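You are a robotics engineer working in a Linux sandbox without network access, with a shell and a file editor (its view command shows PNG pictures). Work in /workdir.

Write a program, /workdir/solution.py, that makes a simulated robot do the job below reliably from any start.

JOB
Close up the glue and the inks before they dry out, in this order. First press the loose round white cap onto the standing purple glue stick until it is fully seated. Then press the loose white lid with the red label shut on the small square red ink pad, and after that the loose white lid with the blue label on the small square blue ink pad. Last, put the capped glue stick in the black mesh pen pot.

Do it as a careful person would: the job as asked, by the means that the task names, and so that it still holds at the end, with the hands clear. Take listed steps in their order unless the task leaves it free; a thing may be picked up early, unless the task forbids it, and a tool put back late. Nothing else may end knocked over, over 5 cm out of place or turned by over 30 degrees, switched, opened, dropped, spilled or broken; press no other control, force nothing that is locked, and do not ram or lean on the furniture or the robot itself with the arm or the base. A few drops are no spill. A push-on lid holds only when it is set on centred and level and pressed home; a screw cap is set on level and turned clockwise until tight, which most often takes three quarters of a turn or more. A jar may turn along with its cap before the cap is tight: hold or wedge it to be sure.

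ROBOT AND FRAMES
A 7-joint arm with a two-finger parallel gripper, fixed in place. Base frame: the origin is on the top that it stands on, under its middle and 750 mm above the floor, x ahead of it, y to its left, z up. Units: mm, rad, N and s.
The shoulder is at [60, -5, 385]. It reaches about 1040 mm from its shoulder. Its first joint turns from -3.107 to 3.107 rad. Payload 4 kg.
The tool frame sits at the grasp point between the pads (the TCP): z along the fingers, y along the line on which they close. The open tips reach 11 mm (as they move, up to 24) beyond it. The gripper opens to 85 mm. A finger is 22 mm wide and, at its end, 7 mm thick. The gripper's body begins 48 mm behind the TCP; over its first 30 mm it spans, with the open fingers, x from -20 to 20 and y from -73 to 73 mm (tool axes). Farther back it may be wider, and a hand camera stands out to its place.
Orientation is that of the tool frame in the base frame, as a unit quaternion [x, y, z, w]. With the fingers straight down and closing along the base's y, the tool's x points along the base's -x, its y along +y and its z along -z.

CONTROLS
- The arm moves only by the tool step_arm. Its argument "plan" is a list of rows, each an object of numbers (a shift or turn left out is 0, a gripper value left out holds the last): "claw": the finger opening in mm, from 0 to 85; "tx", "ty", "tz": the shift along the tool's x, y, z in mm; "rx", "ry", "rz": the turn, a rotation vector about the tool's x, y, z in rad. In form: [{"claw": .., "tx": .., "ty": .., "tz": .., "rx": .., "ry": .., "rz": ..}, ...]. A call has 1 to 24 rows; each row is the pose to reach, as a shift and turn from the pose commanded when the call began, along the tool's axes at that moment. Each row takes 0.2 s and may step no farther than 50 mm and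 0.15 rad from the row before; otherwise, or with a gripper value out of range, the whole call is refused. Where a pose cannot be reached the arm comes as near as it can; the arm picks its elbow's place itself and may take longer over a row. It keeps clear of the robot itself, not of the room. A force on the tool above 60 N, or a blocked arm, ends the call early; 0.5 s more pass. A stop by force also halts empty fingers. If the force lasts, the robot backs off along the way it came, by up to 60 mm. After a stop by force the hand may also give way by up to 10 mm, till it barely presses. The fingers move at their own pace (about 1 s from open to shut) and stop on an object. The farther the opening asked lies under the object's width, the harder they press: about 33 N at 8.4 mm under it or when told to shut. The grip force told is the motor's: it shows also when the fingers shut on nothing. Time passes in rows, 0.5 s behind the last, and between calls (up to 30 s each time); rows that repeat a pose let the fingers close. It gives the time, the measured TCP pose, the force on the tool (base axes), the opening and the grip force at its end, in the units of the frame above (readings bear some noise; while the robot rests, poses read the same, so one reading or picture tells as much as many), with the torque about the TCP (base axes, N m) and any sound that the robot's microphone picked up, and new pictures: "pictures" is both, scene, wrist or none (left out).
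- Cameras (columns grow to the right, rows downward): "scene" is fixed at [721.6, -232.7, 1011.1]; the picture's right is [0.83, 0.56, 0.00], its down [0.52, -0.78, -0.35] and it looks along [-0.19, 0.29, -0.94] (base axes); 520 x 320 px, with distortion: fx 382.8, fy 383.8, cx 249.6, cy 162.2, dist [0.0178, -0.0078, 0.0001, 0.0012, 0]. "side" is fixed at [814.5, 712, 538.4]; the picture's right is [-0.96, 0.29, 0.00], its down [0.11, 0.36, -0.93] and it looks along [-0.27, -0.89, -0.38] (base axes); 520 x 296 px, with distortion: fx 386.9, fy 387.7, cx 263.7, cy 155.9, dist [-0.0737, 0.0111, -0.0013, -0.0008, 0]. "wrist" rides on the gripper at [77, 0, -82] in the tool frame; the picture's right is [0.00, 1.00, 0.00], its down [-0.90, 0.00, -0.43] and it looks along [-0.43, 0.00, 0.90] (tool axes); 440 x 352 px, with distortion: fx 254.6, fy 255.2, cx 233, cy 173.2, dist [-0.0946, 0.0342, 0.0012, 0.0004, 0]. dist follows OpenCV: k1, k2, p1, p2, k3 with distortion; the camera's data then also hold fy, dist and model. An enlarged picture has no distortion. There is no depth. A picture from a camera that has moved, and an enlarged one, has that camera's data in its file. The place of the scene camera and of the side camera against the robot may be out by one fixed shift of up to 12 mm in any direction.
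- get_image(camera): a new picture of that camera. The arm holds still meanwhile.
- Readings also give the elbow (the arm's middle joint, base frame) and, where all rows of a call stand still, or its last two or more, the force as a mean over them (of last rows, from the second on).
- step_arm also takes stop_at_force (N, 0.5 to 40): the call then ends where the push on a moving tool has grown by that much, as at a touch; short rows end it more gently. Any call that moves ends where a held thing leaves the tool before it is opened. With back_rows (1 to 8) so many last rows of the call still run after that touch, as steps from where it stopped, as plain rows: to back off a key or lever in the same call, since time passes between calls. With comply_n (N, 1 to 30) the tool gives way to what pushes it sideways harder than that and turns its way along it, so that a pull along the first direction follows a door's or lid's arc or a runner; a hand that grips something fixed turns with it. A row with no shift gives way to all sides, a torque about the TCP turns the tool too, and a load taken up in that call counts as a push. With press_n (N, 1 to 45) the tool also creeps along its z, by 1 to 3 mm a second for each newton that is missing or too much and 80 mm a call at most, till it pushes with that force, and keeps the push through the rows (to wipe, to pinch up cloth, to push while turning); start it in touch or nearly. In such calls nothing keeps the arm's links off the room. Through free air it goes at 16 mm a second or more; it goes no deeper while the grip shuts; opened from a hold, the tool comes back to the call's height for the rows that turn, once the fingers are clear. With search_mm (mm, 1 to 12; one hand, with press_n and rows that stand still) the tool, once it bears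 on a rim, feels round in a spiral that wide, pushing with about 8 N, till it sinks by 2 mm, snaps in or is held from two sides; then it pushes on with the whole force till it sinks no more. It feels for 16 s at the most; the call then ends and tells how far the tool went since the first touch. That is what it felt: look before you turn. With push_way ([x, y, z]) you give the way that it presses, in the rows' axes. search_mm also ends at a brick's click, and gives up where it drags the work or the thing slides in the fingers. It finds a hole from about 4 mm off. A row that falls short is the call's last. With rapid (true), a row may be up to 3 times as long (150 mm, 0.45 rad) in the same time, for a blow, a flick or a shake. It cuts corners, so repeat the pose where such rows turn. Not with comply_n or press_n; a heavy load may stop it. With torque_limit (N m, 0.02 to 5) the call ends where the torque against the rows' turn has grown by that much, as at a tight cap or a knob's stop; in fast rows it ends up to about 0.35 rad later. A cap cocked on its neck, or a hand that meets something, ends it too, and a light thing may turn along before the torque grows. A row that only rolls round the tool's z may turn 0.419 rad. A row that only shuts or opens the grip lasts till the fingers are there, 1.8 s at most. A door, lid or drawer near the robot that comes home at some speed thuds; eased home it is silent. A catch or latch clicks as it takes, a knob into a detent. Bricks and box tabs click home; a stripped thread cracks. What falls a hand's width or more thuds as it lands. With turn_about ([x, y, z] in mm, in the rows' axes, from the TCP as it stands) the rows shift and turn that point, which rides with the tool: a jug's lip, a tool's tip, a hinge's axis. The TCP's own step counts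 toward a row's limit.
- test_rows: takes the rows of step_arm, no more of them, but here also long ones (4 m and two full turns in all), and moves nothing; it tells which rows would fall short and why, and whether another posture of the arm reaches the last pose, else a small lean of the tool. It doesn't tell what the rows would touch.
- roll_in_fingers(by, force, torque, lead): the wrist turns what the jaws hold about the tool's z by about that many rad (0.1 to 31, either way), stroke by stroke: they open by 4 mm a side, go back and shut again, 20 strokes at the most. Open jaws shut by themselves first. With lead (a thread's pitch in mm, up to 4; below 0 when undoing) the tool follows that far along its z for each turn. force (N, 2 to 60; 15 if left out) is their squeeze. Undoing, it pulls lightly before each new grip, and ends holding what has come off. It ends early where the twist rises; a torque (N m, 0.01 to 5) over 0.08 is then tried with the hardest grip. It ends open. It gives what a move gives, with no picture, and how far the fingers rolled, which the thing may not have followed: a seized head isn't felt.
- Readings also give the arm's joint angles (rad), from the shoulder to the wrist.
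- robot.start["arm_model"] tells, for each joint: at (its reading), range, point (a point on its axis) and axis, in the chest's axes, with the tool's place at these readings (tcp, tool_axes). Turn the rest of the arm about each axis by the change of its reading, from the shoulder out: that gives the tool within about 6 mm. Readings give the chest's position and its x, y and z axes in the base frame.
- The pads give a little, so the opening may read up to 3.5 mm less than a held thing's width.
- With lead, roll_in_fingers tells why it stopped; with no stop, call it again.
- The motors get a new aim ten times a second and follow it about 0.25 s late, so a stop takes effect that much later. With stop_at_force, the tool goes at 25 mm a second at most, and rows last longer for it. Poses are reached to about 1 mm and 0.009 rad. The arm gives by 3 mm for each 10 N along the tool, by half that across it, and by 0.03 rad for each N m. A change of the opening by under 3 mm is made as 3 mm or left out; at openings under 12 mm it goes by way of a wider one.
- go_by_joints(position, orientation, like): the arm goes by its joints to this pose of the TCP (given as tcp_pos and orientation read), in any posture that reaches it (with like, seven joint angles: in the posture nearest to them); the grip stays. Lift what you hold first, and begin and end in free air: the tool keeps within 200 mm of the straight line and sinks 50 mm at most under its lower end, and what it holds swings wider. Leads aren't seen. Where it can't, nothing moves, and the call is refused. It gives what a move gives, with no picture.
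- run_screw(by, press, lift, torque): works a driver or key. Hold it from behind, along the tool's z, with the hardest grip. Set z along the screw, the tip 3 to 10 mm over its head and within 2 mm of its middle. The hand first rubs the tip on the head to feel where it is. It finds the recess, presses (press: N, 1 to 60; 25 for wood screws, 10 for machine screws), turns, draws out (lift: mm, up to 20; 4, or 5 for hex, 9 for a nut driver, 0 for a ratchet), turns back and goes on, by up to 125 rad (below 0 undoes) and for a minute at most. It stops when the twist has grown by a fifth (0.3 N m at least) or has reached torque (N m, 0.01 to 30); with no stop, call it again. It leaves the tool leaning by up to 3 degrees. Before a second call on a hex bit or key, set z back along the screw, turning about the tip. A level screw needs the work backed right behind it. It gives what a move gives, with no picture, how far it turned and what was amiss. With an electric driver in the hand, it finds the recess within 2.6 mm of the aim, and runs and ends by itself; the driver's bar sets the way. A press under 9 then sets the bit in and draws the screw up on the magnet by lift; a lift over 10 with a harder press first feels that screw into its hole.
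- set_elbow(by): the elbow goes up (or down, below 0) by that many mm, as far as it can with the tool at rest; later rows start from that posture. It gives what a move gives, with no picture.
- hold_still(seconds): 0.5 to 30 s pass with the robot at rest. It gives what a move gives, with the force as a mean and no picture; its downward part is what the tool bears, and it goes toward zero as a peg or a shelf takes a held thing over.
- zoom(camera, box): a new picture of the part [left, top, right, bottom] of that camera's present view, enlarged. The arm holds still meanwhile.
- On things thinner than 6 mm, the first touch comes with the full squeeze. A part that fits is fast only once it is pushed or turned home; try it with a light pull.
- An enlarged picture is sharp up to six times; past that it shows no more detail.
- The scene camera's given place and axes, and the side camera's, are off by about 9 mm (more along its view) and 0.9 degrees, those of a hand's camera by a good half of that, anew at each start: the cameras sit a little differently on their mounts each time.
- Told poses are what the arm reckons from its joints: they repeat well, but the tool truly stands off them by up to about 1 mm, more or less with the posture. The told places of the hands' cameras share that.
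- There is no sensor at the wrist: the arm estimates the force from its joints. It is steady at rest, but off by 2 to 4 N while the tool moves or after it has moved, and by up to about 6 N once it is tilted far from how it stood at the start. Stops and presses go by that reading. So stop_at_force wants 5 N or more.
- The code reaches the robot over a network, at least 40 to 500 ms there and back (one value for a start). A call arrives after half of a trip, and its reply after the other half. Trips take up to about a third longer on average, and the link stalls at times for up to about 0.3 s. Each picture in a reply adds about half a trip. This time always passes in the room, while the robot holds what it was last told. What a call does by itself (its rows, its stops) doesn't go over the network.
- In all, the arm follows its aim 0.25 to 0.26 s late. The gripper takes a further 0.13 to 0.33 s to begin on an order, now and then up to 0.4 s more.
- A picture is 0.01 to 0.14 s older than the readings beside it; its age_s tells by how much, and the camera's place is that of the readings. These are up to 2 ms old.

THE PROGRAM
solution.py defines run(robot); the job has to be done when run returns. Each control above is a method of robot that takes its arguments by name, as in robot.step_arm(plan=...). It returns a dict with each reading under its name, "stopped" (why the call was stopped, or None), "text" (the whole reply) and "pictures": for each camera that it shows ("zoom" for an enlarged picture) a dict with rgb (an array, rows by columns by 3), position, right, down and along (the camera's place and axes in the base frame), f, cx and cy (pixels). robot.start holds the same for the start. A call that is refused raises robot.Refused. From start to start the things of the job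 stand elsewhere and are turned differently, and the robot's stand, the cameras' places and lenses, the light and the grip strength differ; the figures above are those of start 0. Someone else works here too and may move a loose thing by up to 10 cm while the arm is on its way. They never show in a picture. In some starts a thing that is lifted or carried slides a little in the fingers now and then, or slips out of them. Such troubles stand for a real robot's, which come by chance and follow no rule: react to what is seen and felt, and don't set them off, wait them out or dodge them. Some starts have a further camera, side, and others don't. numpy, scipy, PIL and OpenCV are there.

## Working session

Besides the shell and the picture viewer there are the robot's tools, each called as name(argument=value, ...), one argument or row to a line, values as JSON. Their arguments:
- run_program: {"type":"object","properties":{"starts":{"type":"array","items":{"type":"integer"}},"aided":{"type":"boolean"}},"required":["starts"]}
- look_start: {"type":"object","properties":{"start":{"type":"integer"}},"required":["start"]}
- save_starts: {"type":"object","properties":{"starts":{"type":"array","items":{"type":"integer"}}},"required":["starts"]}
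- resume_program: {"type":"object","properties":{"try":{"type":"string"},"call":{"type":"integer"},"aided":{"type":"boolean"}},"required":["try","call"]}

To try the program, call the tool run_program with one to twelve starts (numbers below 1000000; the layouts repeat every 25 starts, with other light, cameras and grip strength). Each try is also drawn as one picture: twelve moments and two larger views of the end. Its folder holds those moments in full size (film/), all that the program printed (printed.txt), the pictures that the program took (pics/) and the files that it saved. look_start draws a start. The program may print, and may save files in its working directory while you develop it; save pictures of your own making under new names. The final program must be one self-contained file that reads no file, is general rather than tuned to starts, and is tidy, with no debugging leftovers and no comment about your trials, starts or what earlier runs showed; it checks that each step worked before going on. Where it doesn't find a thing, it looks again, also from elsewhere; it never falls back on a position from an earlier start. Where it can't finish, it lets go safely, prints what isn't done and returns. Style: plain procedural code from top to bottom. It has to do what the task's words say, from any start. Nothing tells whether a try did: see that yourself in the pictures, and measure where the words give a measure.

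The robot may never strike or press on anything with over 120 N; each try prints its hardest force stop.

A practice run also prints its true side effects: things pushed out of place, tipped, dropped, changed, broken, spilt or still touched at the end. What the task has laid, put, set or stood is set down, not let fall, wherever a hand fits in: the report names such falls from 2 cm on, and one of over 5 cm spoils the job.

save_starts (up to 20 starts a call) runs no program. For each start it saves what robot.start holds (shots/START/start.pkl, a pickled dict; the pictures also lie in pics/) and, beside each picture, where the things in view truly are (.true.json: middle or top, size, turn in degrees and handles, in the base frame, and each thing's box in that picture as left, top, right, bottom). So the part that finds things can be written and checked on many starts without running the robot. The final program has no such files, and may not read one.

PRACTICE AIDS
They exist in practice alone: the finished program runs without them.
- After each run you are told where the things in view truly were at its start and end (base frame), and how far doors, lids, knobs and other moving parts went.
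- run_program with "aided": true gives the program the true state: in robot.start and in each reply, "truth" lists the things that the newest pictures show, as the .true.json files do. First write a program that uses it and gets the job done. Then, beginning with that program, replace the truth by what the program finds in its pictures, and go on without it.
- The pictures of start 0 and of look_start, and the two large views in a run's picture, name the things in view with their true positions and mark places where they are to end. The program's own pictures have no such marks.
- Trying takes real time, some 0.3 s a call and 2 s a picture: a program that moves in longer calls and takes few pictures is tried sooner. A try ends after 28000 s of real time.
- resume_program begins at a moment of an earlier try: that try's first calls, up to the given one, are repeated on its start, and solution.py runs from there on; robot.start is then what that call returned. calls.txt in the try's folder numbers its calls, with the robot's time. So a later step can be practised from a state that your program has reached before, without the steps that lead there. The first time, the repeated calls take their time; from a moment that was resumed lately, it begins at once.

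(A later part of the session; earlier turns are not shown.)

```bash
cd /workdir && sed -n 330,760p solution.py
```

```text
    return offsets, strength, np.hstack([slide, np.cross(points - pivot, slide)]), 1 / crowding


def credit(strength):
    return strength ** 2 / (strength ** 2 + 12)


def best_shift(view, edges, pivot, ways, span):
    """The shift along the given ways, up to span, that lays the model's edges best on the picture's."""
    scale = pixels_per_mm(view, pivot)
    found = edge_profiles(view, *edges, pivot, 2 * span * scale + 2)
    if found is None:
        return np.zeros(3), 0.0
    offsets, strength, motion, _ = found
    strength = credit(strength) + 0.15 * np.log1p(strength / 4)
    grid = np.stack(np.meshgrid(*[np.linspace(-1, 1, 17 if len(ways) == 2 else 13)] * len(ways)), -1)
    grid = grid.reshape(-1, len(ways)) @ ways
    best = np.zeros(3)
    for size in (span, span / 4, span / 12):
        widened = maximum_filter1d(strength, 1 + 2 * int(size / 8 * scale), axis=1)
        shifts = best + size * grid
        columns = np.clip(np.rint((shifts @ motion[:, :3].T - offsets[0]) * 2), 0, len(offsets) - 1).astype(int)
        scores = widened[np.arange(len(widened)), columns].mean(1)
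        best = shifts[scores.argmax()]
    return best, scores.max()


def refine(views, edges_at, frame, pivot, leeway):
    """Pull a model onto the nearest edges; leeway is the 6 x 6 covariance of its pose.

    Gives the pose and the share of the model's edges that the pictures bear out.
    """
    moved, support = np.zeros(6), 0.0
    stiffness = np.linalg.inv(leeway)
    for window in (0.7, 0.5, 0.35, 0.25, 0.2, 0.2):
        normal, pull, hits = stiffness.copy(), -stiffness @ moved, []
        for view in views:
            width = max(1.0, window * pixels_per_mm(view, pivot))
            found = edge_profiles(view, *edges_at(nudged(frame, moved, pivot), view), pivot + moved[:3], 2 * width)
            if found is None:
                continue
            offsets, strength, motion, share = found
            rows = np.arange(len(strength))
            peaks = strength >= maximum_filter1d(strength, 3, axis=1)
            k = 1 + (np.sqrt(strength) * peaks * np.exp(-0.5 * (offsets / width) ** 2))[:, 1:-1].argmax(1)
            before, top, after = strength[rows, k - 1], strength[rows, k], strength[rows, k + 1]
            miss = offsets[k] + 0.25 * np.clip((before - after) / np.minimum(before - 2 * top + after, -1e-6), -1, 1)
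            weight = credit(top) * peaks[rows, k] / (1 + (1.6 * miss / width) ** 2)
            normal += motion.T @ (motion * weight[:, None])
            pull += motion.T @ (miss * weight)
            hits.append([credit(top) * peaks[rows, k] * (np.abs(miss) < width), share])
        if not hits:
            return frame, 0.0
        moved = moved + np.linalg.solve(normal, pull)
        hits, shares = np.hstack(hits)
        support = np.average(hits, weights=shares)
    return nudged(frame, moved, pivot), support


def colour_match(name, frame, view):
    """How well the picture's colours on and round a thing fit it, from 0 to 1."""
    colour, scale = THINGS[name].colour, pixels_per_mm(view, middle(name, frame))
    pixels = project(view, bulk(name, frame))
    hull = pixels[cv2.convexHull(pixels.astype(np.float32), returnPoints=False)[:, 0]]
    around = np.vstack([hull + t * (np.roll(hull, 1, 0) - hull) for t in (0, 0.33, 0.67)])
    around += unit(around - pixels.mean(0)) * (1.5 + 3 * scale)
    around = around[in_sight(view, around)]
    if len(around) == 0 or in_sight(view, pixels).mean() < 0.4:
        return 0.0
    outside = sample(view.colours[colour], around)
    match = 1.0 if colour == "bright" else 1 - outside.mean()
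    eye = carry_points(inverse(frame), view.camera[:3, 3])
    normals = unit(np.roll(hull, 1, 0) - hull)[:, ::-1] * [-1, 1]
    for paint, points in painted(name):
        pixels = project(view, carry_points(frame, points))
        off_the_rim = np.abs(pixels @ normals.T - (hull * normals).sum(1)).min(1) > 1.5 * scale
        pixels = pixels[unhidden(name, points, eye) & in_sight(view, pixels) & off_the_rim]
        if len(pixels) < 4:
            match *= 0.8
            continue
        match *= sample(view.colours[paint], pixels).mean()
        if colour == "bright" and frame[2, 2] > -0.75:
            contrast = np.percentile(sample(view.colours[colour], pixels), 75) - np.median(outside)
            match *= 0.4 + 0.6 * ramp(contrast, 0, 0.15)
    return match


ON_TABLE = np.diag(np.array([3, 3, 0.4, 0.002, 0.002, 0.1]) ** 2)
ASKEW = np.diag(np.array([3, 3, 3, 0.1, 0.1, 0.1]) ** 2)


def fit(name, guesses, view, span, leeway=ON_TABLE, ways=np.eye(3)[:2], by_colour=0.7):
    """The pose near one of the guesses that explains the picture best, and its score from 0 to 1."""
    def colour_factor(frame):
        return 1 - by_colour + by_colour * colour_match(name, frame, view)

    tried = []
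    for guess in guesses:
        step, score = best_shift(view, outline(name, guess, view), middle(name, guess), ways, span)
        tried.append((shift(*step) @ guess, score * colour_factor(shift(*step) @ guess)))
    results = []
    for frame in [frame for frame, _ in best_first(tried)[:3]] + guesses[:1]:
        frame, support = refine([view], lambda at, seen: outline(name, at, seen), frame, middle(name, frame), leeway)
        results.append((frame, support * colour_factor(frame)))
    return best_first(results)[0]


def fit_askew(name, frame, view):
    """Fit a thing that may lean on another, by ever finer tilts and turns of the best pose so far."""
    for size in (0.25, 0.14, 0.07):
        guesses = [nudged(frame, np.r_[0, 0, 0, tilt], middle(name, frame))
                   for tilt in product((0, -size, size), repeat=3)]
        frame, score = fit(name, guesses, view, 70 * size, ASKEW, by_colour=0.5)
    return frame, score


def best_first(scored):
    return sorted(scored, key=lambda entry: -entry[1])


def spots(view, colour, size, height, around, radius):
    """Places at a height and within a radius where a colour shows in about this size, best first."""
    ticks = np.arange(-radius - 2 * size, radius + 2 * size, size / 12)
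    places = np.stack([*np.meshgrid(around[0] + ticks, around[1] + ticks), np.full((len(ticks),) * 2, height)], -1)
    pixels = project(view, places)
    seen = in_sight(view, pixels).astype(np.float32)
    flat = sample(view.colours[colour], pixels)

    def blurred(sigma):
        return cv2.GaussianBlur(flat * seen, (0, 0), sigma) / (cv2.GaussianBlur(seen, (0, 0), sigma) + 1e-3)

    response = blurred(3) - blurred(9)
    if colour == "bright":
        sharp = blurred(1.5)
        rim = [np.roll(sharp, (round(10 * np.cos(a)), round(10 * np.sin(a))), (0, 1))
               for a in np.arange(12) * np.pi / 6]
        response = np.minimum(2 * response, blurred(2.5) - np.sort(rim, axis=0)[-2])
    near = np.linalg.norm(places[..., :2] - around[:2], axis=-1) < radius
    peaks = (response == maximum_filter(response, 9)) & (response > 0.02) & near & (seen > 0)
    return places[peaks][np.argsort(-response[peaks])[:25]]


def recognise(name, view, around, radius, tumbled=False):
    """Poses within a radius at which the picture may show a thing, with scores, best first."""
    fits = []
    for attitude, colour, mark, size, period in THINGS[name].looks[:None if tumbled else 1]:
        rest = resting(name, attitude)
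        mark = carry_points(rest, mark)
        likely = []
        for rank, spot in enumerate(spots(view, colour, size, mark[2], around, radius)):
            frames = [shift(*spot) @ turn(z=yaw) @ shift(*-mark) @ rest for yaw in np.radians(np.arange(0, period, 10))]
            matches = best_first([(frame, colour_match(name, frame, view)) for frame in frames])
            guesses = [frame for frame, _ in matches[:6 if attitude is UPRIGHT else None]]
            likely.append((guesses, matches[0][1] / (1 + 0.15 * rank)))
        span = 8 + size / (5 if attitude is UPRIGHT else 3)
        fits += [fit(name, guesses, view, span) for guesses, _ in best_first(likely)[:5]]
    return best_first(fits)


# ---------------------------------------------------------------- the arm and the room

SHOULDER = np.array([60.0, 0.0, 385.0])
UPPER_ARM, FOREARM, WRIST_TO_TCP = 420.8, 314.3, 309.5
BASE_PLATE = np.array([[-125.0, -160.0, 0.0], [135.0, 215.0, 105.0]])
COLUMNS = [(60, 0, 70), (-60, 160, 45)]
FINGERS_DOWN = turn(x=np.pi)
TRAVEL_HEIGHT, CARRY_HEIGHT = 122, 30


def bearing(point):
    return np.arctan2(point[1] - SHOULDER[1], point[0] - SHOULDER[0])


def hand_axes(heading, lean):
    """Fingers down with the camera toward the heading, then the fingers swung that way by the lean."""
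    return turn(z=heading) @ FINGERS_DOWN @ turn(y=lean)


def fingertip(width):
    """How far the tips reach beyond the TCP at this opening."""
    return np.sqrt(57.15 ** 2 - (width / 2 - 5.6) ** 2) - 32.85


def hand_balls(width):
    """Balls (x, y, z, radius) that cover the hand in the tool frame; the first twelve are the fingers."""
    y, tip = width / 2, fingertip(width)
    finger = [(x, y + out, tip - back, radius) for x in (-5.5, 5.5)
              for out, back, radius in ((4, 5.5, 5.5), (7, 14, 6.5), (7, 27, 7))]
    links = [(0, y + 12, tip - 48, 18), (0, y + 25, tip - 48, 13), (0, y / 2 + 38, -55, 16), (0, 56, -80, 17),
             (0, 15, -66, 21), (62, 25, -178, 30), (84, 30, -96, 26)]
    body = [(0, 0, -110, 42), (0, 0, -150, 43), (0, 0, -195, 47), (0, 0, -250, 50), (0, 0, -310, 58), (84, 0, -96, 30)]
    mirror = [1, -1, 1, 1]
    return np.vstack([finger, np.multiply(finger, mirror), links, np.multiply(links, mirror), body])


def skin(name):
    """Points all over the sides and the top of a thing."""
    shape, top = THINGS[name].shape, THINGS[name].height
    points = [ring(*max(shape)[:2], z)[0][::1 if shape is POT else 3] for z in np.linspace(0, top, int(top / 12) + 2)]
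    return np.vstack(points + ([] if shape is POT else [[top * UP]]))


def obstacles(job, *ignored):
    far_away = np.full((1, 3), 1e4)
    return np.vstack([far_away] + [carry_points(frame, skin(name))
                                   for name, frame in job.places.items() if name not in ignored])


def clearance(tool, width, points):
    """The hand's least gap to the points, the robot's base and the table, which only the fingers may skim."""
    balls = hand_balls(width)
    centres, radii = carry_points(tool, balls[:, :3]), balls[:, 3]
    gaps = [cdist(centres, points).min(1), np.linalg.norm(centres - np.clip(centres, *BASE_PLATE), axis=1)]
    gaps += [np.linalg.norm(centres[:, :2] - (x, y), axis=1) - radius for x, y, radius in COLUMNS]
    heights = centres[:, 2] - radii
    return min((np.min(gaps, axis=0) - radii).min(), heights[12:].min() - 8) if heights.min() > -0.5 else 0


def rise_needed(job, tool, floor, points):
    """How far the hand and its load must rise to be above the floor height and above all that is near."""
    balls = hand_balls(min(job.width, 85))
    if job.held:
        load = carry_points(job.grip, skin(job.held))
        balls = np.vstack([balls, np.column_stack([load, np.full(len(load), THINGS[job.held].sag)])])
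    centres, radii = carry_points(tool, balls[:, :3]), balls[:, 3]
    near = cdist(centres[:, :2], points[:, :2]) < radii[:, None] + 25
    near_plate = np.linalg.norm((centres - np.clip(centres, *BASE_PLATE))[:, :2], axis=1) < radii + 20
    tops = np.maximum((near * points[:, 2]).max(1), near_plate * BASE_PLATE[1, 2])
    return (np.maximum(tops + 11, floor) - centres[:, 2] + radii).max()


def raised(job, tool):
    """The pose lifted until the hand and its load pass over everything on the table."""
    return shift(z=max(0.0, rise_needed(job, tool, TRAVEL_HEIGHT, obstacles(job)))) @ tool


def swing_and_twist(tool):
    """The hand's lean and its roll, counted from fingers down with the camera away from the robot."""
    relative = inverse(hand_axes(bearing(tool[:3, 3]), 0)) @ tool
    lean = np.arccos(np.clip(relative[2, 2], -1, 1))
    swing = unit(np.cross(UP, relative[:3, 2])) * lean
    rest = inverse(turn(*swing)) @ relative
    return swing, np.arctan2(rest[1, 0], rest[0, 0])


def posture(tool):
    """Joint angles for a tool pose, with the elbow up."""
    wrist = tool[:3, 3] - WRIST_TO_TCP * tool[:3, 2] - SHOULDER
    elbow = np.arccos(np.clip((wrist @ wrist - UPPER_ARM ** 2 - FOREARM ** 2) / (2 * UPPER_ARM * FOREARM), -1, 1))
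    swing = np.arctan2(wrist[1], wrist[0])
    shoulder = (np.arctan2(np.hypot(*wrist[:2]), wrist[2])
                - np.arctan2(FOREARM * np.sin(elbow), UPPER_ARM + FOREARM * np.cos(elbow)))
    hand = inverse(turn(z=swing) @ turn(y=shoulder + elbow)) @ tool @ turn(z=np.pi)
    side = 1 if hand[0, 2] > 0 else -1
    return np.array([swing, shoulder, 0.0, elbow, -np.arctan2(side * hand[1, 2], side * hand[0, 2]),
                     side * np.arccos(np.clip(hand[2, 2], -1, 1)), -np.arctan2(side * hand[2, 1], -side * hand[2, 0])])


def strain(tool, width, points):
    """How awkward a tool pose is; infinite where it is out of reach or would collide."""
    stretch = np.linalg.norm(tool[:3, 3] - WRIST_TO_TCP * tool[:3, 2] - SHOULDER)
    if not 252 < stretch < 730:
        return np.inf
    swing, twist = swing_and_twist(tool)
    joints = posture(tool)
    if abs(twist) > 2.9 or abs(joints[5]) > 1.95 or abs(joints[6]) > 2.95:
        return np.inf
    gap = clearance(tool, width, points)
    if gap < 2:
        return np.inf
    return (3 * np.linalg.norm(swing) + 0.4 * twist ** 2 + 4 * ramp(stretch, 700, 730) ** 2
            + 2 * ramp(stretch, 290, 252) + 8 * ramp(gap, 24, 2) ** 2)


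def cheapest_first(options):
    return sorted((option for option in options if option[0] < np.inf), key=lambda option: option[0])


# ---------------------------------------------------------------- moving

def note(job, reply):
    """Keep the readings of a reply, and notice when the load has left the fingers."""
    job.tool = pose(reply["tcp_pos"], Rotation.from_quat(reply["orientation"]).as_matrix())
    job.width = reply["grip_width"]
    job.force = np.array(reply["contact_force"], float)
    job.joints = reply["joint angles"]
    job.stopped = reply["stopped"]
    job.sounds += " ".join(row for row in reply["text"].splitlines() if row.startswith("heard"))
    if job.held and job.width < job.held_width - 5:
        print(f"The {job.held} has slipped out of the fingers.")
        frame = job.tool @ job.grip
        job.places[job.held] = shift(*middle(job.held, frame)[:2]) @ turn(z=yaw_of(frame))
        job.tumbled.add(job.held)
        job.held = None


def step(job, poses, claw=None, **options):
    """One call of rows through these poses, taken as steps from where the tool is."""
    plan = []
    for tool in poses:
        relative = inverse(job.tool) @ tool
        values = np.r_[relative[:3, 3], rotation_vector(relative)].tolist()
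        row = dict(zip(("tx", "ty", "tz", "rx", "ry", "rz"), values))
        plan.append(row if claw is None else {**row, "claw": float(claw)})
    note(job, job.robot.step_arm(plan=plan, **options))


def set_fingers(job, width):
    note(job, job.robot.step_arm(plan=[{"claw": float(width)}]))


def route(start, goal, pace):
    """Poses in a line from start to goal, bent round the robot's column, with the wrist clear of its stops."""
    ends = [np.hstack([tool[:3, 3], *swing_and_twist(tool)]) for tool in (start, goal)]
    way = np.linspace(*ends, 60)
    reach = np.linalg.norm(way[:, :2] - SHOULDER[:2], axis=1, keepdims=True)
    way[:, :2] = SHOULDER[:2] + (way[:, :2] - SHOULDER[:2]) * np.maximum(1, min(320, *reach[[0, -1], 0]) / reach)
    change = np.diff(way, axis=0)
    turning = np.linalg.norm(change[:, 3:6], axis=1) + np.abs(change[:, 6]) + np.abs(np.diff(bearing(way.T)))
    rows = np.r_[0, np.cumsum(np.maximum(np.linalg.norm(change[:, :3], axis=1) / pace, turning / 0.135) + 1e-6)]
    marks = np.linspace(0, rows[-1], int(np.ceil(rows[-1])) + 1)[1:]
    return [shift(*at[:3]) @ hand_axes(bearing(at), 0) @ turn(*at[3:6]) @ turn(z=at[6])
            for at in np.column_stack([np.interp(marks, rows, column) for column in way.T])]


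def alike(a, b, slack=4):
    miss = inverse(a) @ b
    return np.linalg.norm(miss[:3, 3]) < slack and np.linalg.norm(rotation_vector(miss)) < 0.04


def move(job, goals, claw=None):
    """Through free air by way of the goals. Tells whether the last one was reached."""
    pace = 33 if job.held else 45
    for _ in range(8):
        poses, start, done = [], job.tool, 0
        for goal in goals:
            poses, start = poses + route(start, goal, pace), goal
            done += len(poses) <= 24
        step(job, poses[:24], claw)
        if job.stopped or len(poses) <= 24:
            break
        goals = goals[done:]
    return not job.stopped and alike(job.tool, goals[-1])


def feel_way(job, offset, pace=4):
    """Slowly in a straight line, stopping at a touch. Tells whether the end was reached untouched."""
    goal = shift(*offset) @ job.tool
    count = int(np.clip(np.linalg.norm(offset) / pace, 2, 24))
    step(job, [shift(*t * offset) @ job.tool for t in np.linspace(0, 1, count + 1)[1:]], stop_at_force=7)
    return not job.stopped and alike(job.tool, goal)


def low_route(job, goal):
    """Poses that carry the load just above the table, round tall things or else over them."""
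    points, direct = obstacles(job), route(job.tool, goal, 20)
    halfway = direct[len(direct) // 2]
    on_table = np.array(job.spots + [frame[:2, 3] for frame in job.places.values()]) - halfway[:2, 3]
    options = []
    for detour in [(0, 0)] + [110 * unit(way) for way in on_table if np.linalg.norm(way) > 110]:
        via = shift(*detour) @ halfway
        poses = [job.tool] + route(job.tool, via, 20) + route(via, goal, 20)
        needed = np.array([tool[2, 3] + rise_needed(job, tool, CARRY_HEIGHT, points) for tool in poses])
        needed[[0, -1]] = np.maximum(needed[[0, -1]], [job.tool[2, 3], goal[2, 3]])
        steps = np.abs(np.subtract.outer(*[np.arange(len(poses))] * 2))
        heights = (needed - 25 * np.maximum(steps - 1, 0)).max(1)
        options.append((heights.sum(), [shift(z=z - tool[2, 3]) @ tool for z, tool in zip(heights, poses)]))
    return cheapest_first(options)[0][1]


def travel(job, goal, claw=None):
    """Up, across and down to a pose. Tells whether it was reached."""
    if job.held and (move(job, low_route(job, goal) + [goal]) or job.stopped):
        return not job.stopped
    start, above = raised(job, job.tool), raised(job, goal)
    if not alike(job.tool, start) and not move(job, [start]) and job.stopped:
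        return False
    arrived = move(job, [above], claw)
    if job.stopped:
        return False
    if abs(job.joints[2]) > 0.4:
        note(job, job.robot.set_elbow(by=200))
    if (not arrived or np.abs(job.joints - posture(above)).max() > 1.9) and not go_by_joints(job, above):
        return False
    return alike(job.tool, goal) or move(job, [goal], claw)


def go_by_joints(job, goal):
    """To a high pose in the arm's plain posture. Tells whether it was reached."""
    move(job, [shift(z=50) @ raised(job, job.tool)])
    high = shift(z=50) @ goal
    try:
        note(job, job.robot.go_by_joints(position=high[:3, 3].tolist(), like=posture(high).tolist(),
                                         orientation=Rotation.from_matrix(high[:3, :3]).as_quat().tolist()))
    except job.robot.Refused:
        pass
    return move(job, [goal])


# ---------------------------------------------------------------- looking

# Where the hand goes to look round: its bearing from the middle of the work, its reach and its lean.
LOOKOUTS = [(-0.6, 460, 0.6), (0.6, 460, 0.6), (0, 460, 0.6), (0, 340, 0.1)]
MOUNT_LEEWAY = np.diag(np.array([2, 2, 2, 0.008, 0.008, 0.008]) ** 2)
# Compared with a cap in the grip, the stick's neck looks this much too far toward the hand camera's side.
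NECK_BIAS = 0.55


def snap(job, camera, box=None):
    """A new view from a camera, enlarged if a box is given, without what the hand hides."""
    if box is None:
        picture = job.robot.get_image(camera=camera)["pictures"][camera]
    else:
        picture = job.robot.zoom(camera=camera, box=[int(value) for value in box])["pictures"]["zoom"]
    if camera != "wrist":
        return make_view(picture, camera_pose(picture))
    tool = camera_pose(picture) @ inverse(job.told_mount)
    view = make_view(picture, tool @ job.mount)
    view.tool = tool
    y, tip = job.width / 2, fingertip(job.width)
    for side in (-1, 1):
        for x, ys, zs in ((11.3, (y - 0.4, y + 7), (tip + 0.3, tip - 38)), (8, (y, y + 15), (tip - 5, tip - 38)),
                          (19, (y + 2, y + 36), (tip - 33, tip - 62))):
            hide(view, carry_points(tool, [(a, side * b, c) for a in (-x, x) for b in ys for c in zs]))
    hide(view, carry_points(tool, [(a, b, c) for a in (-21, 21) for b in (-45, 45) for c in (-47, -62)]))
    return view


def hide_load(job, view):
    if job.held and hasattr(view, "tool"):
        hide(view, carry_points(view.tool @ job.grip, 1.06 * rings(THINGS[job.held].shape) - 0.5 * UP))
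```

```bash
cd /workdir && sed -n 760,1160p solution.py
```

```text
        hide(view, carry_points(view.tool @ job.grip, 1.06 * rings(THINGS[job.held].shape) - 0.5 * UP))
    return view


def hide_others(job, view, name):
    """Leave out of a hand camera's view the things whose places are known, but for one."""
    view = SimpleNamespace(**{**vars(view), "free": view.free.copy()})
    for other, frame in job.places.items():
        if hasattr(view, "tool") and other != name and other not in job.tumbled:
            hide(view, bulk(other, frame))
    return view


def zoom_on(job, camera, points, margin):
    """An enlarged view that holds the points with a margin in mm round them."""
    whole = job.lenses[camera]
    if camera == "wrist":
        whole.camera = job.tool @ job.mount
    size = np.array(whole.free.shape[::-1])
    pixels = project(whole, points)
    low, high = np.clip(pixels.min(0), 0, size), np.clip(pixels.max(0), 0, size)
    share = (high - low + 2 * margin * pixels_per_mm(whole, np.mean(points, axis=0))) / size
    half = size * np.clip(share.max(), 1 / 6, 0.98) / 2
    centre = np.clip((low + high) / 2, half, size - half)
    return snap(job, camera, np.r_[centre - half, centre + half])


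def finger_edges(width):
    y, tip = width / 2 - 0.07, fingertip(width)
    root = tip - 37.35
    edges = []
    for s in (-1, 1):
        edges += [line((10.95, s * (y + 1.57), root + 2), (10.95, s * (y + 1.57), tip - 7), 14),
                  line((10.95, s * (y + 6.58), root + 2), (10.95, s * (y + 6.58), tip - 7), 14),
                  line((10.95, s * (y + 2.3), root), (10.95, s * (y + 5.9), root), 8),
                  line((9.7, s * (y + 0.8), tip - 1.57), (9.7, s * (y + 5.8), tip - 1.57), 8),
                  line((-10.97, s * y, root + 2), (-10.97, s * y, tip - 8), 14),
                  line((-5, s * y, tip), (5, s * y, tip), 8)]
    return [np.vstack(parts) for parts in zip(*edges)]


def finger_view(job, sides, margin):
    """An enlarged view of one finger or both, in the tool frame."""
    edges = finger_edges(job.width)
    view = zoom_on(job, "wrist", carry_points(job.tool, edges[0][np.isin(np.sign(edges[0][:, 1]), sides)]), margin)
    view.camera, view.edges = job.mount, edges
    view.free[:] = 1
    return view


def shifted_fingers(error, view):
    return carry_points(error, view.edges[0]), view.edges[1] @ error[:3, :3].T


def calibrate(job):
    """Find how the hand camera really sits, from the edges of the fingers. Tells whether they fit."""
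    job.mount, tcp = job.told_mount, np.zeros(3)
    set_fingers(job, 30)
    note(job, job.robot.hold_still(seconds=0.5))
    both = finger_view(job, (-1, 1), 10)
    fits = []
    for depth in range(-21, 22, 3):
        error = shift(*depth * job.mount[:3, 2])
        error = shift(*best_shift(both, shifted_fingers(error, both), tcp, job.mount[:3, :2].T, 12)[0]) @ error
        fits.append(refine([both], shifted_fingers, error, tcp, MOUNT_LEEWAY))
    job.mount = both.camera = inverse(best_first(fits)[0][0]) @ job.mount
    set_fingers(job, 85)
    note(job, job.robot.hold_still(seconds=0.5))
    views = [both, finger_view(job, (-1,), 4), finger_view(job, (1,), 4)]
    error = np.eye(4)
    for _ in range(3):
        error, support = refine(views, shifted_fingers, error, tcp, MOUNT_LEEWAY)
    job.mount = inverse(error) @ job.mount
    return support


def over_base(job, name, frame, distance):
    return name in HOME and HOME[name].base in job.places and apart(frame, job.places[HOME[name].base]) < distance


def neighbours(job, name, frame):
    return [other for other, place in job.places.items()
            if other != name and apart(frame, place) < (THINGS[name].width + THINGS[other].width) / 2 + 10]


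def perches(job, name, guess):
    """Level poses in which a thing that got loose near the guess would be on a neighbour, or home on its base."""
    if name not in job.tumbled or name not in job.places or apart(guess, job.places[name]) > 30:
        return []
    frame = job.places[name]
    feet = [(*frame[:2, 3], bulk(other, job.places[other])[:, 2].max() - 8) for other in neighbours(job, name, frame)]
    if over_base(job, name, frame, 25):
        feet.append(carry_points(job.places[HOME[name].base], HOME[name].seat * UP))
    return [shift(*foot) @ turn(z=yaw_of(frame)) for foot in feet]


def inspect(job, name, guess, camera):
    """Fit a thing that rests near the guess in an enlarged picture. Gives its pose and score."""
    tumbled, centre, perched = name in job.tumbled, middle(name, guess), perches(job, name, guess)
    points = np.vstack([bulk(name, frame) for frame in [guess] + perched])
    view = hide_load(job, zoom_on(job, camera, points, 20 if tumbled else 12))
    yaws = (0,) if THINGS[name].round and is_upright(guess) else (0, -0.14, 0.14)
    fits = [fit(name, [nudged(guess, np.r_[0, 0, 0, 0, 0, yaw], centre) for yaw in yaws], view, 8)]
    if name in job.places:
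        fits.append(fit(name, [job.places[name]], view, 8, by_colour=0.3))
    if tumbled or best_first(fits)[0][1] < 1.2 * THINGS[name].good:
        fits += recognise(name, hide_others(job, view, name), centre, 40, tumbled)
    frame, score = best_first(fits)[0]
    if tumbled and score < 1.35 * THINGS[name].good:
        ray = view.camera[:3, 3] - frame[:3, 3]
        leaning = [shift(*8 * ray / ray[2]) @ frame] if neighbours(job, name, frame) else []
        fits += [fit_askew(name, start, view) for start in perched + leaning]
    return best_first(fits)[0]


def same_pose(name, a, b):
    """Whether the outlines of a thing in two poses lie within a few mm of each other."""
    return cdist(bulk(name, a), bulk(name, b)).min(1).max() < 6


def measure(job, name, *guesses):
    """The exact pose of a thing that is at one of the guesses, or None if it is at none."""
    frame, score = best_first(inspect(job, name, guess, "wrist") for guess in guesses)[0]
    if score > 0.4 * THINGS[name].good and not any(same_pose(name, frame, guess) for guess in guesses):
        frame, score = inspect(job, name, frame, "wrist")
    return frame if score > THINGS[name].good else None


def measure_grip(job):
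    """Find how the load sits in the fingers. Tells whether it is seen there."""
    sag = THINGS[job.held].sag
    view = zoom_on(job, "wrist", bulk(job.held, job.tool @ job.grip), 6 + sag / 2)
    axes = view.tool[:3, :3]
    pinch = carry_points(view.tool, [0, 0, fingertip(job.width) - 8])
    spread = np.kron(np.eye(2), axes) @ np.diag([2, 0.3, 2, 0.004, 0.02, 0.008])
    fits = []
    for pitches in ([0, -4, 4, -9, 9, -15, 15], [-21, 21, -28, 28, -36, 36, -45, 45]):
        for slide in (0, sag):
            guesses = [nudged(view.tool @ job.grip, np.r_[-slide * UP, axes[:, 1] * pitch], pinch)
                       for pitch in np.radians(pitches)]
            fits.append(fit(job.held, guesses, view, 10, spread @ spread.T, axes.T[::2], by_colour=0))
        frame, support = best_first(fits)[0]
        if support > 0.65:
            break
    if support > 0.5:
        job.grip = inverse(view.tool) @ frame
    return support > 0.5


def sight_neck(job, frame):
    """The stick's pose, shifted to be truest where the cap goes on, since the camera errs least near the fingers."""
    view = hide_load(job, zoom_on(job, "wrist", bulk("stick", frame), 12))
    leaning, _ = fit("stick", [frame], view, 1, ASKEW, by_colour=0)
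    bias = NECK_BIAS * unit(job.tool[:3, 0] * [1, 1, 0])
    miss = carry_points(leaning, 100 * UP) - carry_points(frame, 100 * UP) - bias
    return shift(*np.clip(miss[:2], -1.5, 1.5)) @ frame


def work_area(job):
    """Points that mark where the job goes on: the middle of the scene camera's view, and where its things stand."""
    camera = job.lenses["scene"].camera
    aim = camera[:2, 3] - camera[:2, 2] * camera[2, 3] / camera[2, 2]
    return np.array([aim] + job.spots + [frame[:2, 3] for name, frame in job.places.items() if name not in job.tumbled])


def go_to_lookout(job, way, reach, lean):
    heading = shift(*SHOULDER[:2]) @ turn(z=bearing(work_area(job).mean(0)) + way)
    return travel(job, heading @ shift(reach, 0, 320) @ hand_axes(0, lean), None if job.held else 85)


def worth_going(job, name, frame, score):
    """Away from the work stand things that the arm might strike, so only a sure sighting leads it there."""
    return score > 1.15 * THINGS[name].good or cdist([frame[:2, 3]], work_area(job)).min() < 300


def times_listed(entries, name, frame, distance):
    return sum(other == name and apart(frame, place) < distance for other, place in entries)


def viewpoint(job, point, side):
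    """A high tool pose from which the hand camera sees the point at a slant, or None. Side is -1, 0 or 1."""
    sight, points = job.mount @ turn(x=0.3 if job.held else 0.15), obstacles(job)
    sideways = side * turn(z=bearing(point))[:3, 1]
    options = []
    for heading in bearing(point) + np.radians([0, -40, 40, -80, 80]):
        for lean in np.radians(np.arange(-30, 70, 5)):
            axes = hand_axes(heading, lean)
            camera = axes @ sight
            tool = raised(job, shift(*(point - 290 * camera[:3, 2] - camera[:3, 3])) @ axes)
            slant = 4 * ramp(np.hypot(*camera[:2, 2]), 0.33, 0.1) + 10 * ramp(camera[:3, 2] @ sideways, 0.4, 0)
            options.append((strain(tool, 85, points) + slant, tool))
    options = cheapest_first(options)
    return options[0][1] if options else None


def visit(job, name, guess, side=0):
    """Look for a thing round the guess with the hand camera, and note where the tall things near it are."""
    tool = viewpoint(job, middle(name, guess), side)
    if tool is None or not travel(job, tool, None if job.held else 85):
        return False
    view = hide_load(job, snap(job, "wrist"))
    for other in ("stick", "capped stick", "pot"):
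        if other in job.places and other != name:
            for frame, score in recognise(other, view, job.places[other][:2, 3], 120)[:1]:
                if score > 1.1 * THINGS[other].good and apart(frame, job.places[other]) > 8:
                    job.places[other] = frame
    tumbled = name in job.tumbled
    found = recognise(name, hide_others(job, view, name), guess[:2, 3], 260 if tumbled else 160, tumbled)
    found = [entry for entry in found if worth_going(job, name, *entry)]
    likely = [frame for frame, score in found[:5] if score > max(0.6 * THINGS[name].good, found[0][1] - 0.2)]
    frame = measure(job, name, *distinct(likely + [guess]))
    if frame is None or times_listed(job.not_there, name, frame, 30) > 2:
        return False
    job.places[name] = frame
    return True


def distinct(frames):
    return [frame for k, frame in enumerate(frames) if all(apart(frame, other) > 20 for other in frames[:k])]


def sightings(job, names, camera):
    """Where a camera's enlarged pictures show the things, as (name, pose, score), the best of each thing first."""
    size = np.tile(job.lenses[camera].free.shape[::-1], 2)
    views = [hide_load(job, snap(job, camera, size * [x, y, x + 0.56, y + 0.56])) for x in (0, 0.44) for y in (0, 0.44)]
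    seen = []
    for name in names:
        least, tumbled = 0.75 * THINGS[name].good, name in job.tumbled
        found = best_first(entry for view in views for entry in recognise(name, view, SHOULDER, 1080, tumbled))
        guesses = distinct([frame for frame, score in found if score > least])[:4]
        checked = best_first(inspect(job, name, guess, camera) for guess in guesses)
        seen += [(name, frame, score) for frame, score in checked if score > least]
    return seen


def search(job, names):
    """Look for things with every camera and with the arm in several places. Tells whether all were found."""
    missing, visited = list(names), []
    for lookout in [None] + LOOKOUTS:
        for camera in job.lenses:
            if lookout:
                go_to_lookout(job, *lookout)
            for name, frame, score in sightings(job, missing, camera):
                sides_left = (0, -1, 1)[times_listed(visited, name, frame, 50):]
                if name in missing and sides_left and worth_going(job, name, frame, score):
                    visited.append((name, frame))
                    if visit(job, name, frame, sides_left[0]):
                        missing.remove(name)
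            if not missing:
                return True
    return False


def locate(job, name):
    """Find a thing's exact pose: where it was last seen, also fallen over and from either side, then anywhere."""
    if name in job.places and visit(job, name, job.places[name]):
        return True
    if name not in job.tumbled and len(THINGS[name].looks) > 1:
        job.tumbled.add(name)
        return locate(job, name)
    if name in job.places and any(visit(job, name, job.places[name], side) for side in (-1, 1)):
        return True
    return search(job, [name])


# ---------------------------------------------------------------- planning grasps

LEANS = np.radians(np.arange(-25, 66, 5))
# The hand's lean as it takes a fallen thing, and by how much that changes before it sets it down.
QUARTER_TURNS = np.radians([(-25, 90), (-35, 90), (-45, 90), (45, -90), (55, -90), (65, -90)])
PLAIN_LIFTS = np.radians([(0, 0), (20, 0), (40, 0), (50, 0)])
# Round a lying barrel the hand may also roll this far, for more reach and with a shallower grip.
ROLLS = np.radians([0, -10, 10, -20, 20])
# Where the leaning hand does not fit into a far pot, it lets go this much nearer and higher.
POT_RELEASES = [(0, 0), (0, 8), (0, 16), (14, 28)]


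def pad_points(width):
    """Points over a finger's pad, in the tool frame and midway between the fingers."""
    x, z = np.meshgrid(np.linspace(-11, 11, 23), np.linspace(0, 37, 38))
    on_pad = np.hypot(np.maximum(np.abs(x) - 7.5, 0), np.maximum(3.5 - z, 0)) <= 3.5
    return np.column_stack([x[on_pad], 0 * x[on_pad], fingertip(width) - z[on_pad]])


def grasp_pose(place, heading, lean, width, foot, top):
    """The tool pose whose pads reach down to the foot height and are centred on a place below the top."""
    axes = hand_axes(heading, lean)
    points = carry_points(axes, pad_points(width))
    height = foot - points[:, 2].min()
    centre = points[points[:, 2] + height < top].mean(0)
    return shift(place[0] - centre[0], place[1] - centre[1], height) @ axes


def grasp_cost(job, tool, width, points):
    cost = strain(tool, width + 14, points)
    if cost < np.inf:
        back = tool @ shift(z=-45)
        high = shift(z=max(0, 150 - back[2, 3])) @ back
        cost += 0.3 * strain(back, width + 14, points) + 0.1 * strain(high, width, points)
    return cost + 4 * sum(alike(tool, failed, 8) for failed in job.failed)


def upright_grasps(job, name):
    """Ways to hold an upright thing above its foot, as (cost, tool pose, opening), best first."""
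    frame, kind = job.places[name], THINGS[name]
    points = obstacles(job, name, HOME[name].base if over_base(job, name, frame, 15) and frame[2, 3] > 8 else None)
    foot, top = kind.hold - 7.5, kind.height - 1
    headings = bearing(frame[:3, 3]) - yaw_of(frame) + np.arange(-9, 10) * np.pi / 12
    if kind.shape is LID:
        foot, top = 2, 10.5
        ways = [(k * np.pi / 2, (along, 0), 50, abs(along) / 4) for k in range(4) for along in (0, -10, 10)]
        ways += [((k + 0.5) * np.pi / 2, (0, 0), 64, 5) for k in range(4)]
    elif kind.shape is POT:
        ways = [(heading, (0, wall), 5, 0) for heading in headings for wall in (-39, 39)]
    else:
        ways = [(heading, (0, 0), 25, 0) for heading in headings]
    options = []
    for heading, place, width, extra in ways:
        for lean in LEANS[LEANS < 0.7] if kind.shape is POT else LEANS:
            tool = frame @ turn(z=heading) @ grasp_pose(place, 0, lean, width, foot, top)
            options.append((extra + grasp_cost(job, tool, width, points), tool, width))
    return cheapest_first(options)


def seats(job, name):
    """The poses in which a thing may be let go on its base, as (cost, pose)."""
    base = job.places[HOME[name].base]
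    yaws = np.arange(24) * np.pi / 12 if THINGS[name].round else yaw_of(base) + np.arange(4) * np.pi / 2
    inward = -turn(z=bearing(base[:3, 3]))[:3, 0]
    return [(high / 2, shift(*base[:3, 3] + near * inward + (HOME[name].seat + high) * UP) @ turn(z=yaw))
            for near, high in (POT_RELEASES if HOME[name].base == "pot" else [(0, 0)]) for yaw in yaws]


def hover(name):
    """How far above its seat a thing passes safely over its base."""
    return THINGS[HOME[name].base].height - HOME[name].seat + THINGS[name].sag + 12


def seat_options(job, name, grip, width):
    """The seats that can be reached with this grip, as (cost, seat), best first."""
    base = HOME[name].base
    points = obstacles(job, name, None if base == "pot" else base)
    options = []
    for cost, seat in seats(job, name):
        tool = seat @ inverse(grip)
        cost += strain(tool, width + 10, points)
        if cost < np.inf:
            options.append((cost + 0.3 * strain(shift(z=hover(name)) @ tool, width, points), seat))
    return cheapest_first(options)


def plan_grasp(job, name):
    """The grasp that suits both the place of a thing and its base, as (tool pose, opening), or None."""
    best, plan = np.inf, None
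    for cost, tool, width in upright_grasps(job, name):
        if cost < best:
            for seat_cost, _ in seat_options(job, name, inverse(tool) @ job.places[name], width)[:1]:
                if cost + seat_cost < best:
                    best, plan = cost + seat_cost, (tool, width)
    return plan


def fallen_pinches(name, frame):
    """How the fingers may stand round a fallen thing, as (heading, roll, opening)."""
    kind, axis = THINGS[name], np.arctan2(frame[1, 2], frame[0, 2])
    if abs(frame[2, 2]) > 0.7:
        return [(yaw_of(frame) + way, 0, kind.width) for way in np.radians(np.arange(0, 360, 30 if kind.round else 90))]
    by_sides = [(axis + way, roll, kind.width) for way in (0, np.pi) for roll in (ROLLS if kind.round else [0])]
    by_ends = [(axis + way, 0, kind.height) for way in (-np.pi / 2, np.pi / 2) if kind.shape is CAP]
    return by_sides + by_ends


def fallen_grasps(job, name, frame, ways):
    """Ways to hold a fallen thing and lift it or turn it toward upright, as (cost, tool pose, opening, attitude)."""
    kind, points = THINGS[name], obstacles(job, name)
    options = []
    for (heading, roll, width), (lean, swing) in product(fallen_pinches(name, frame), ways):
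        axes = turn(z=heading) @ turn(x=roll) @ hand_axes(0, lean)
        quarter = hand_axes(heading, lean + swing) @ inverse(hand_axes(heading, lean))
        landed = resting(name, quarter @ frame)
        if swing and (roll or landed[2, 2] < frame[2, 2] + 0.5):
            continue
        for hold in [kind.hold] if swing else np.arange(kind.hold, 0, -30):
            tool = shift(*carry_points(frame, hold * UP)) @ axes @ shift(z=8 - 12 * abs(roll) - fingertip(width))
            for rest, upward in ((frame, UP), (landed, quarter[2, :3])):
                lowest = carry_points(rest @ inverse(frame) @ tool, pad_points(width))[:, 2].min()
                tool = shift(*max(0, 2.5 - lowest) * upward) @ tool
            options.append((grasp_cost(job, tool, width, points) + 10 * abs(roll), tool, width, landed))
    return cheapest_first(options)


def free_spots(job, name):
    """Places on the table where things have stood, or between those, with room for this one."""
    points = obstacles(job, name)
    known = job.spots + [middle(other, frame)[:2] for other, frame in job.places.items() if other != "pot"]
    spots = [(a + b) / 2 for k, a in enumerate(known) for b in known[k:]]
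    if job.pot_belongs is not None:
        spots = [spot for spot in spots if np.linalg.norm(spot - job.pot_belongs[:2, 3]) > 120]
    return [spot for spot in spots if cdist([spot], points[:, :2]).min() > THINGS[name].width / 2 + 25]
```

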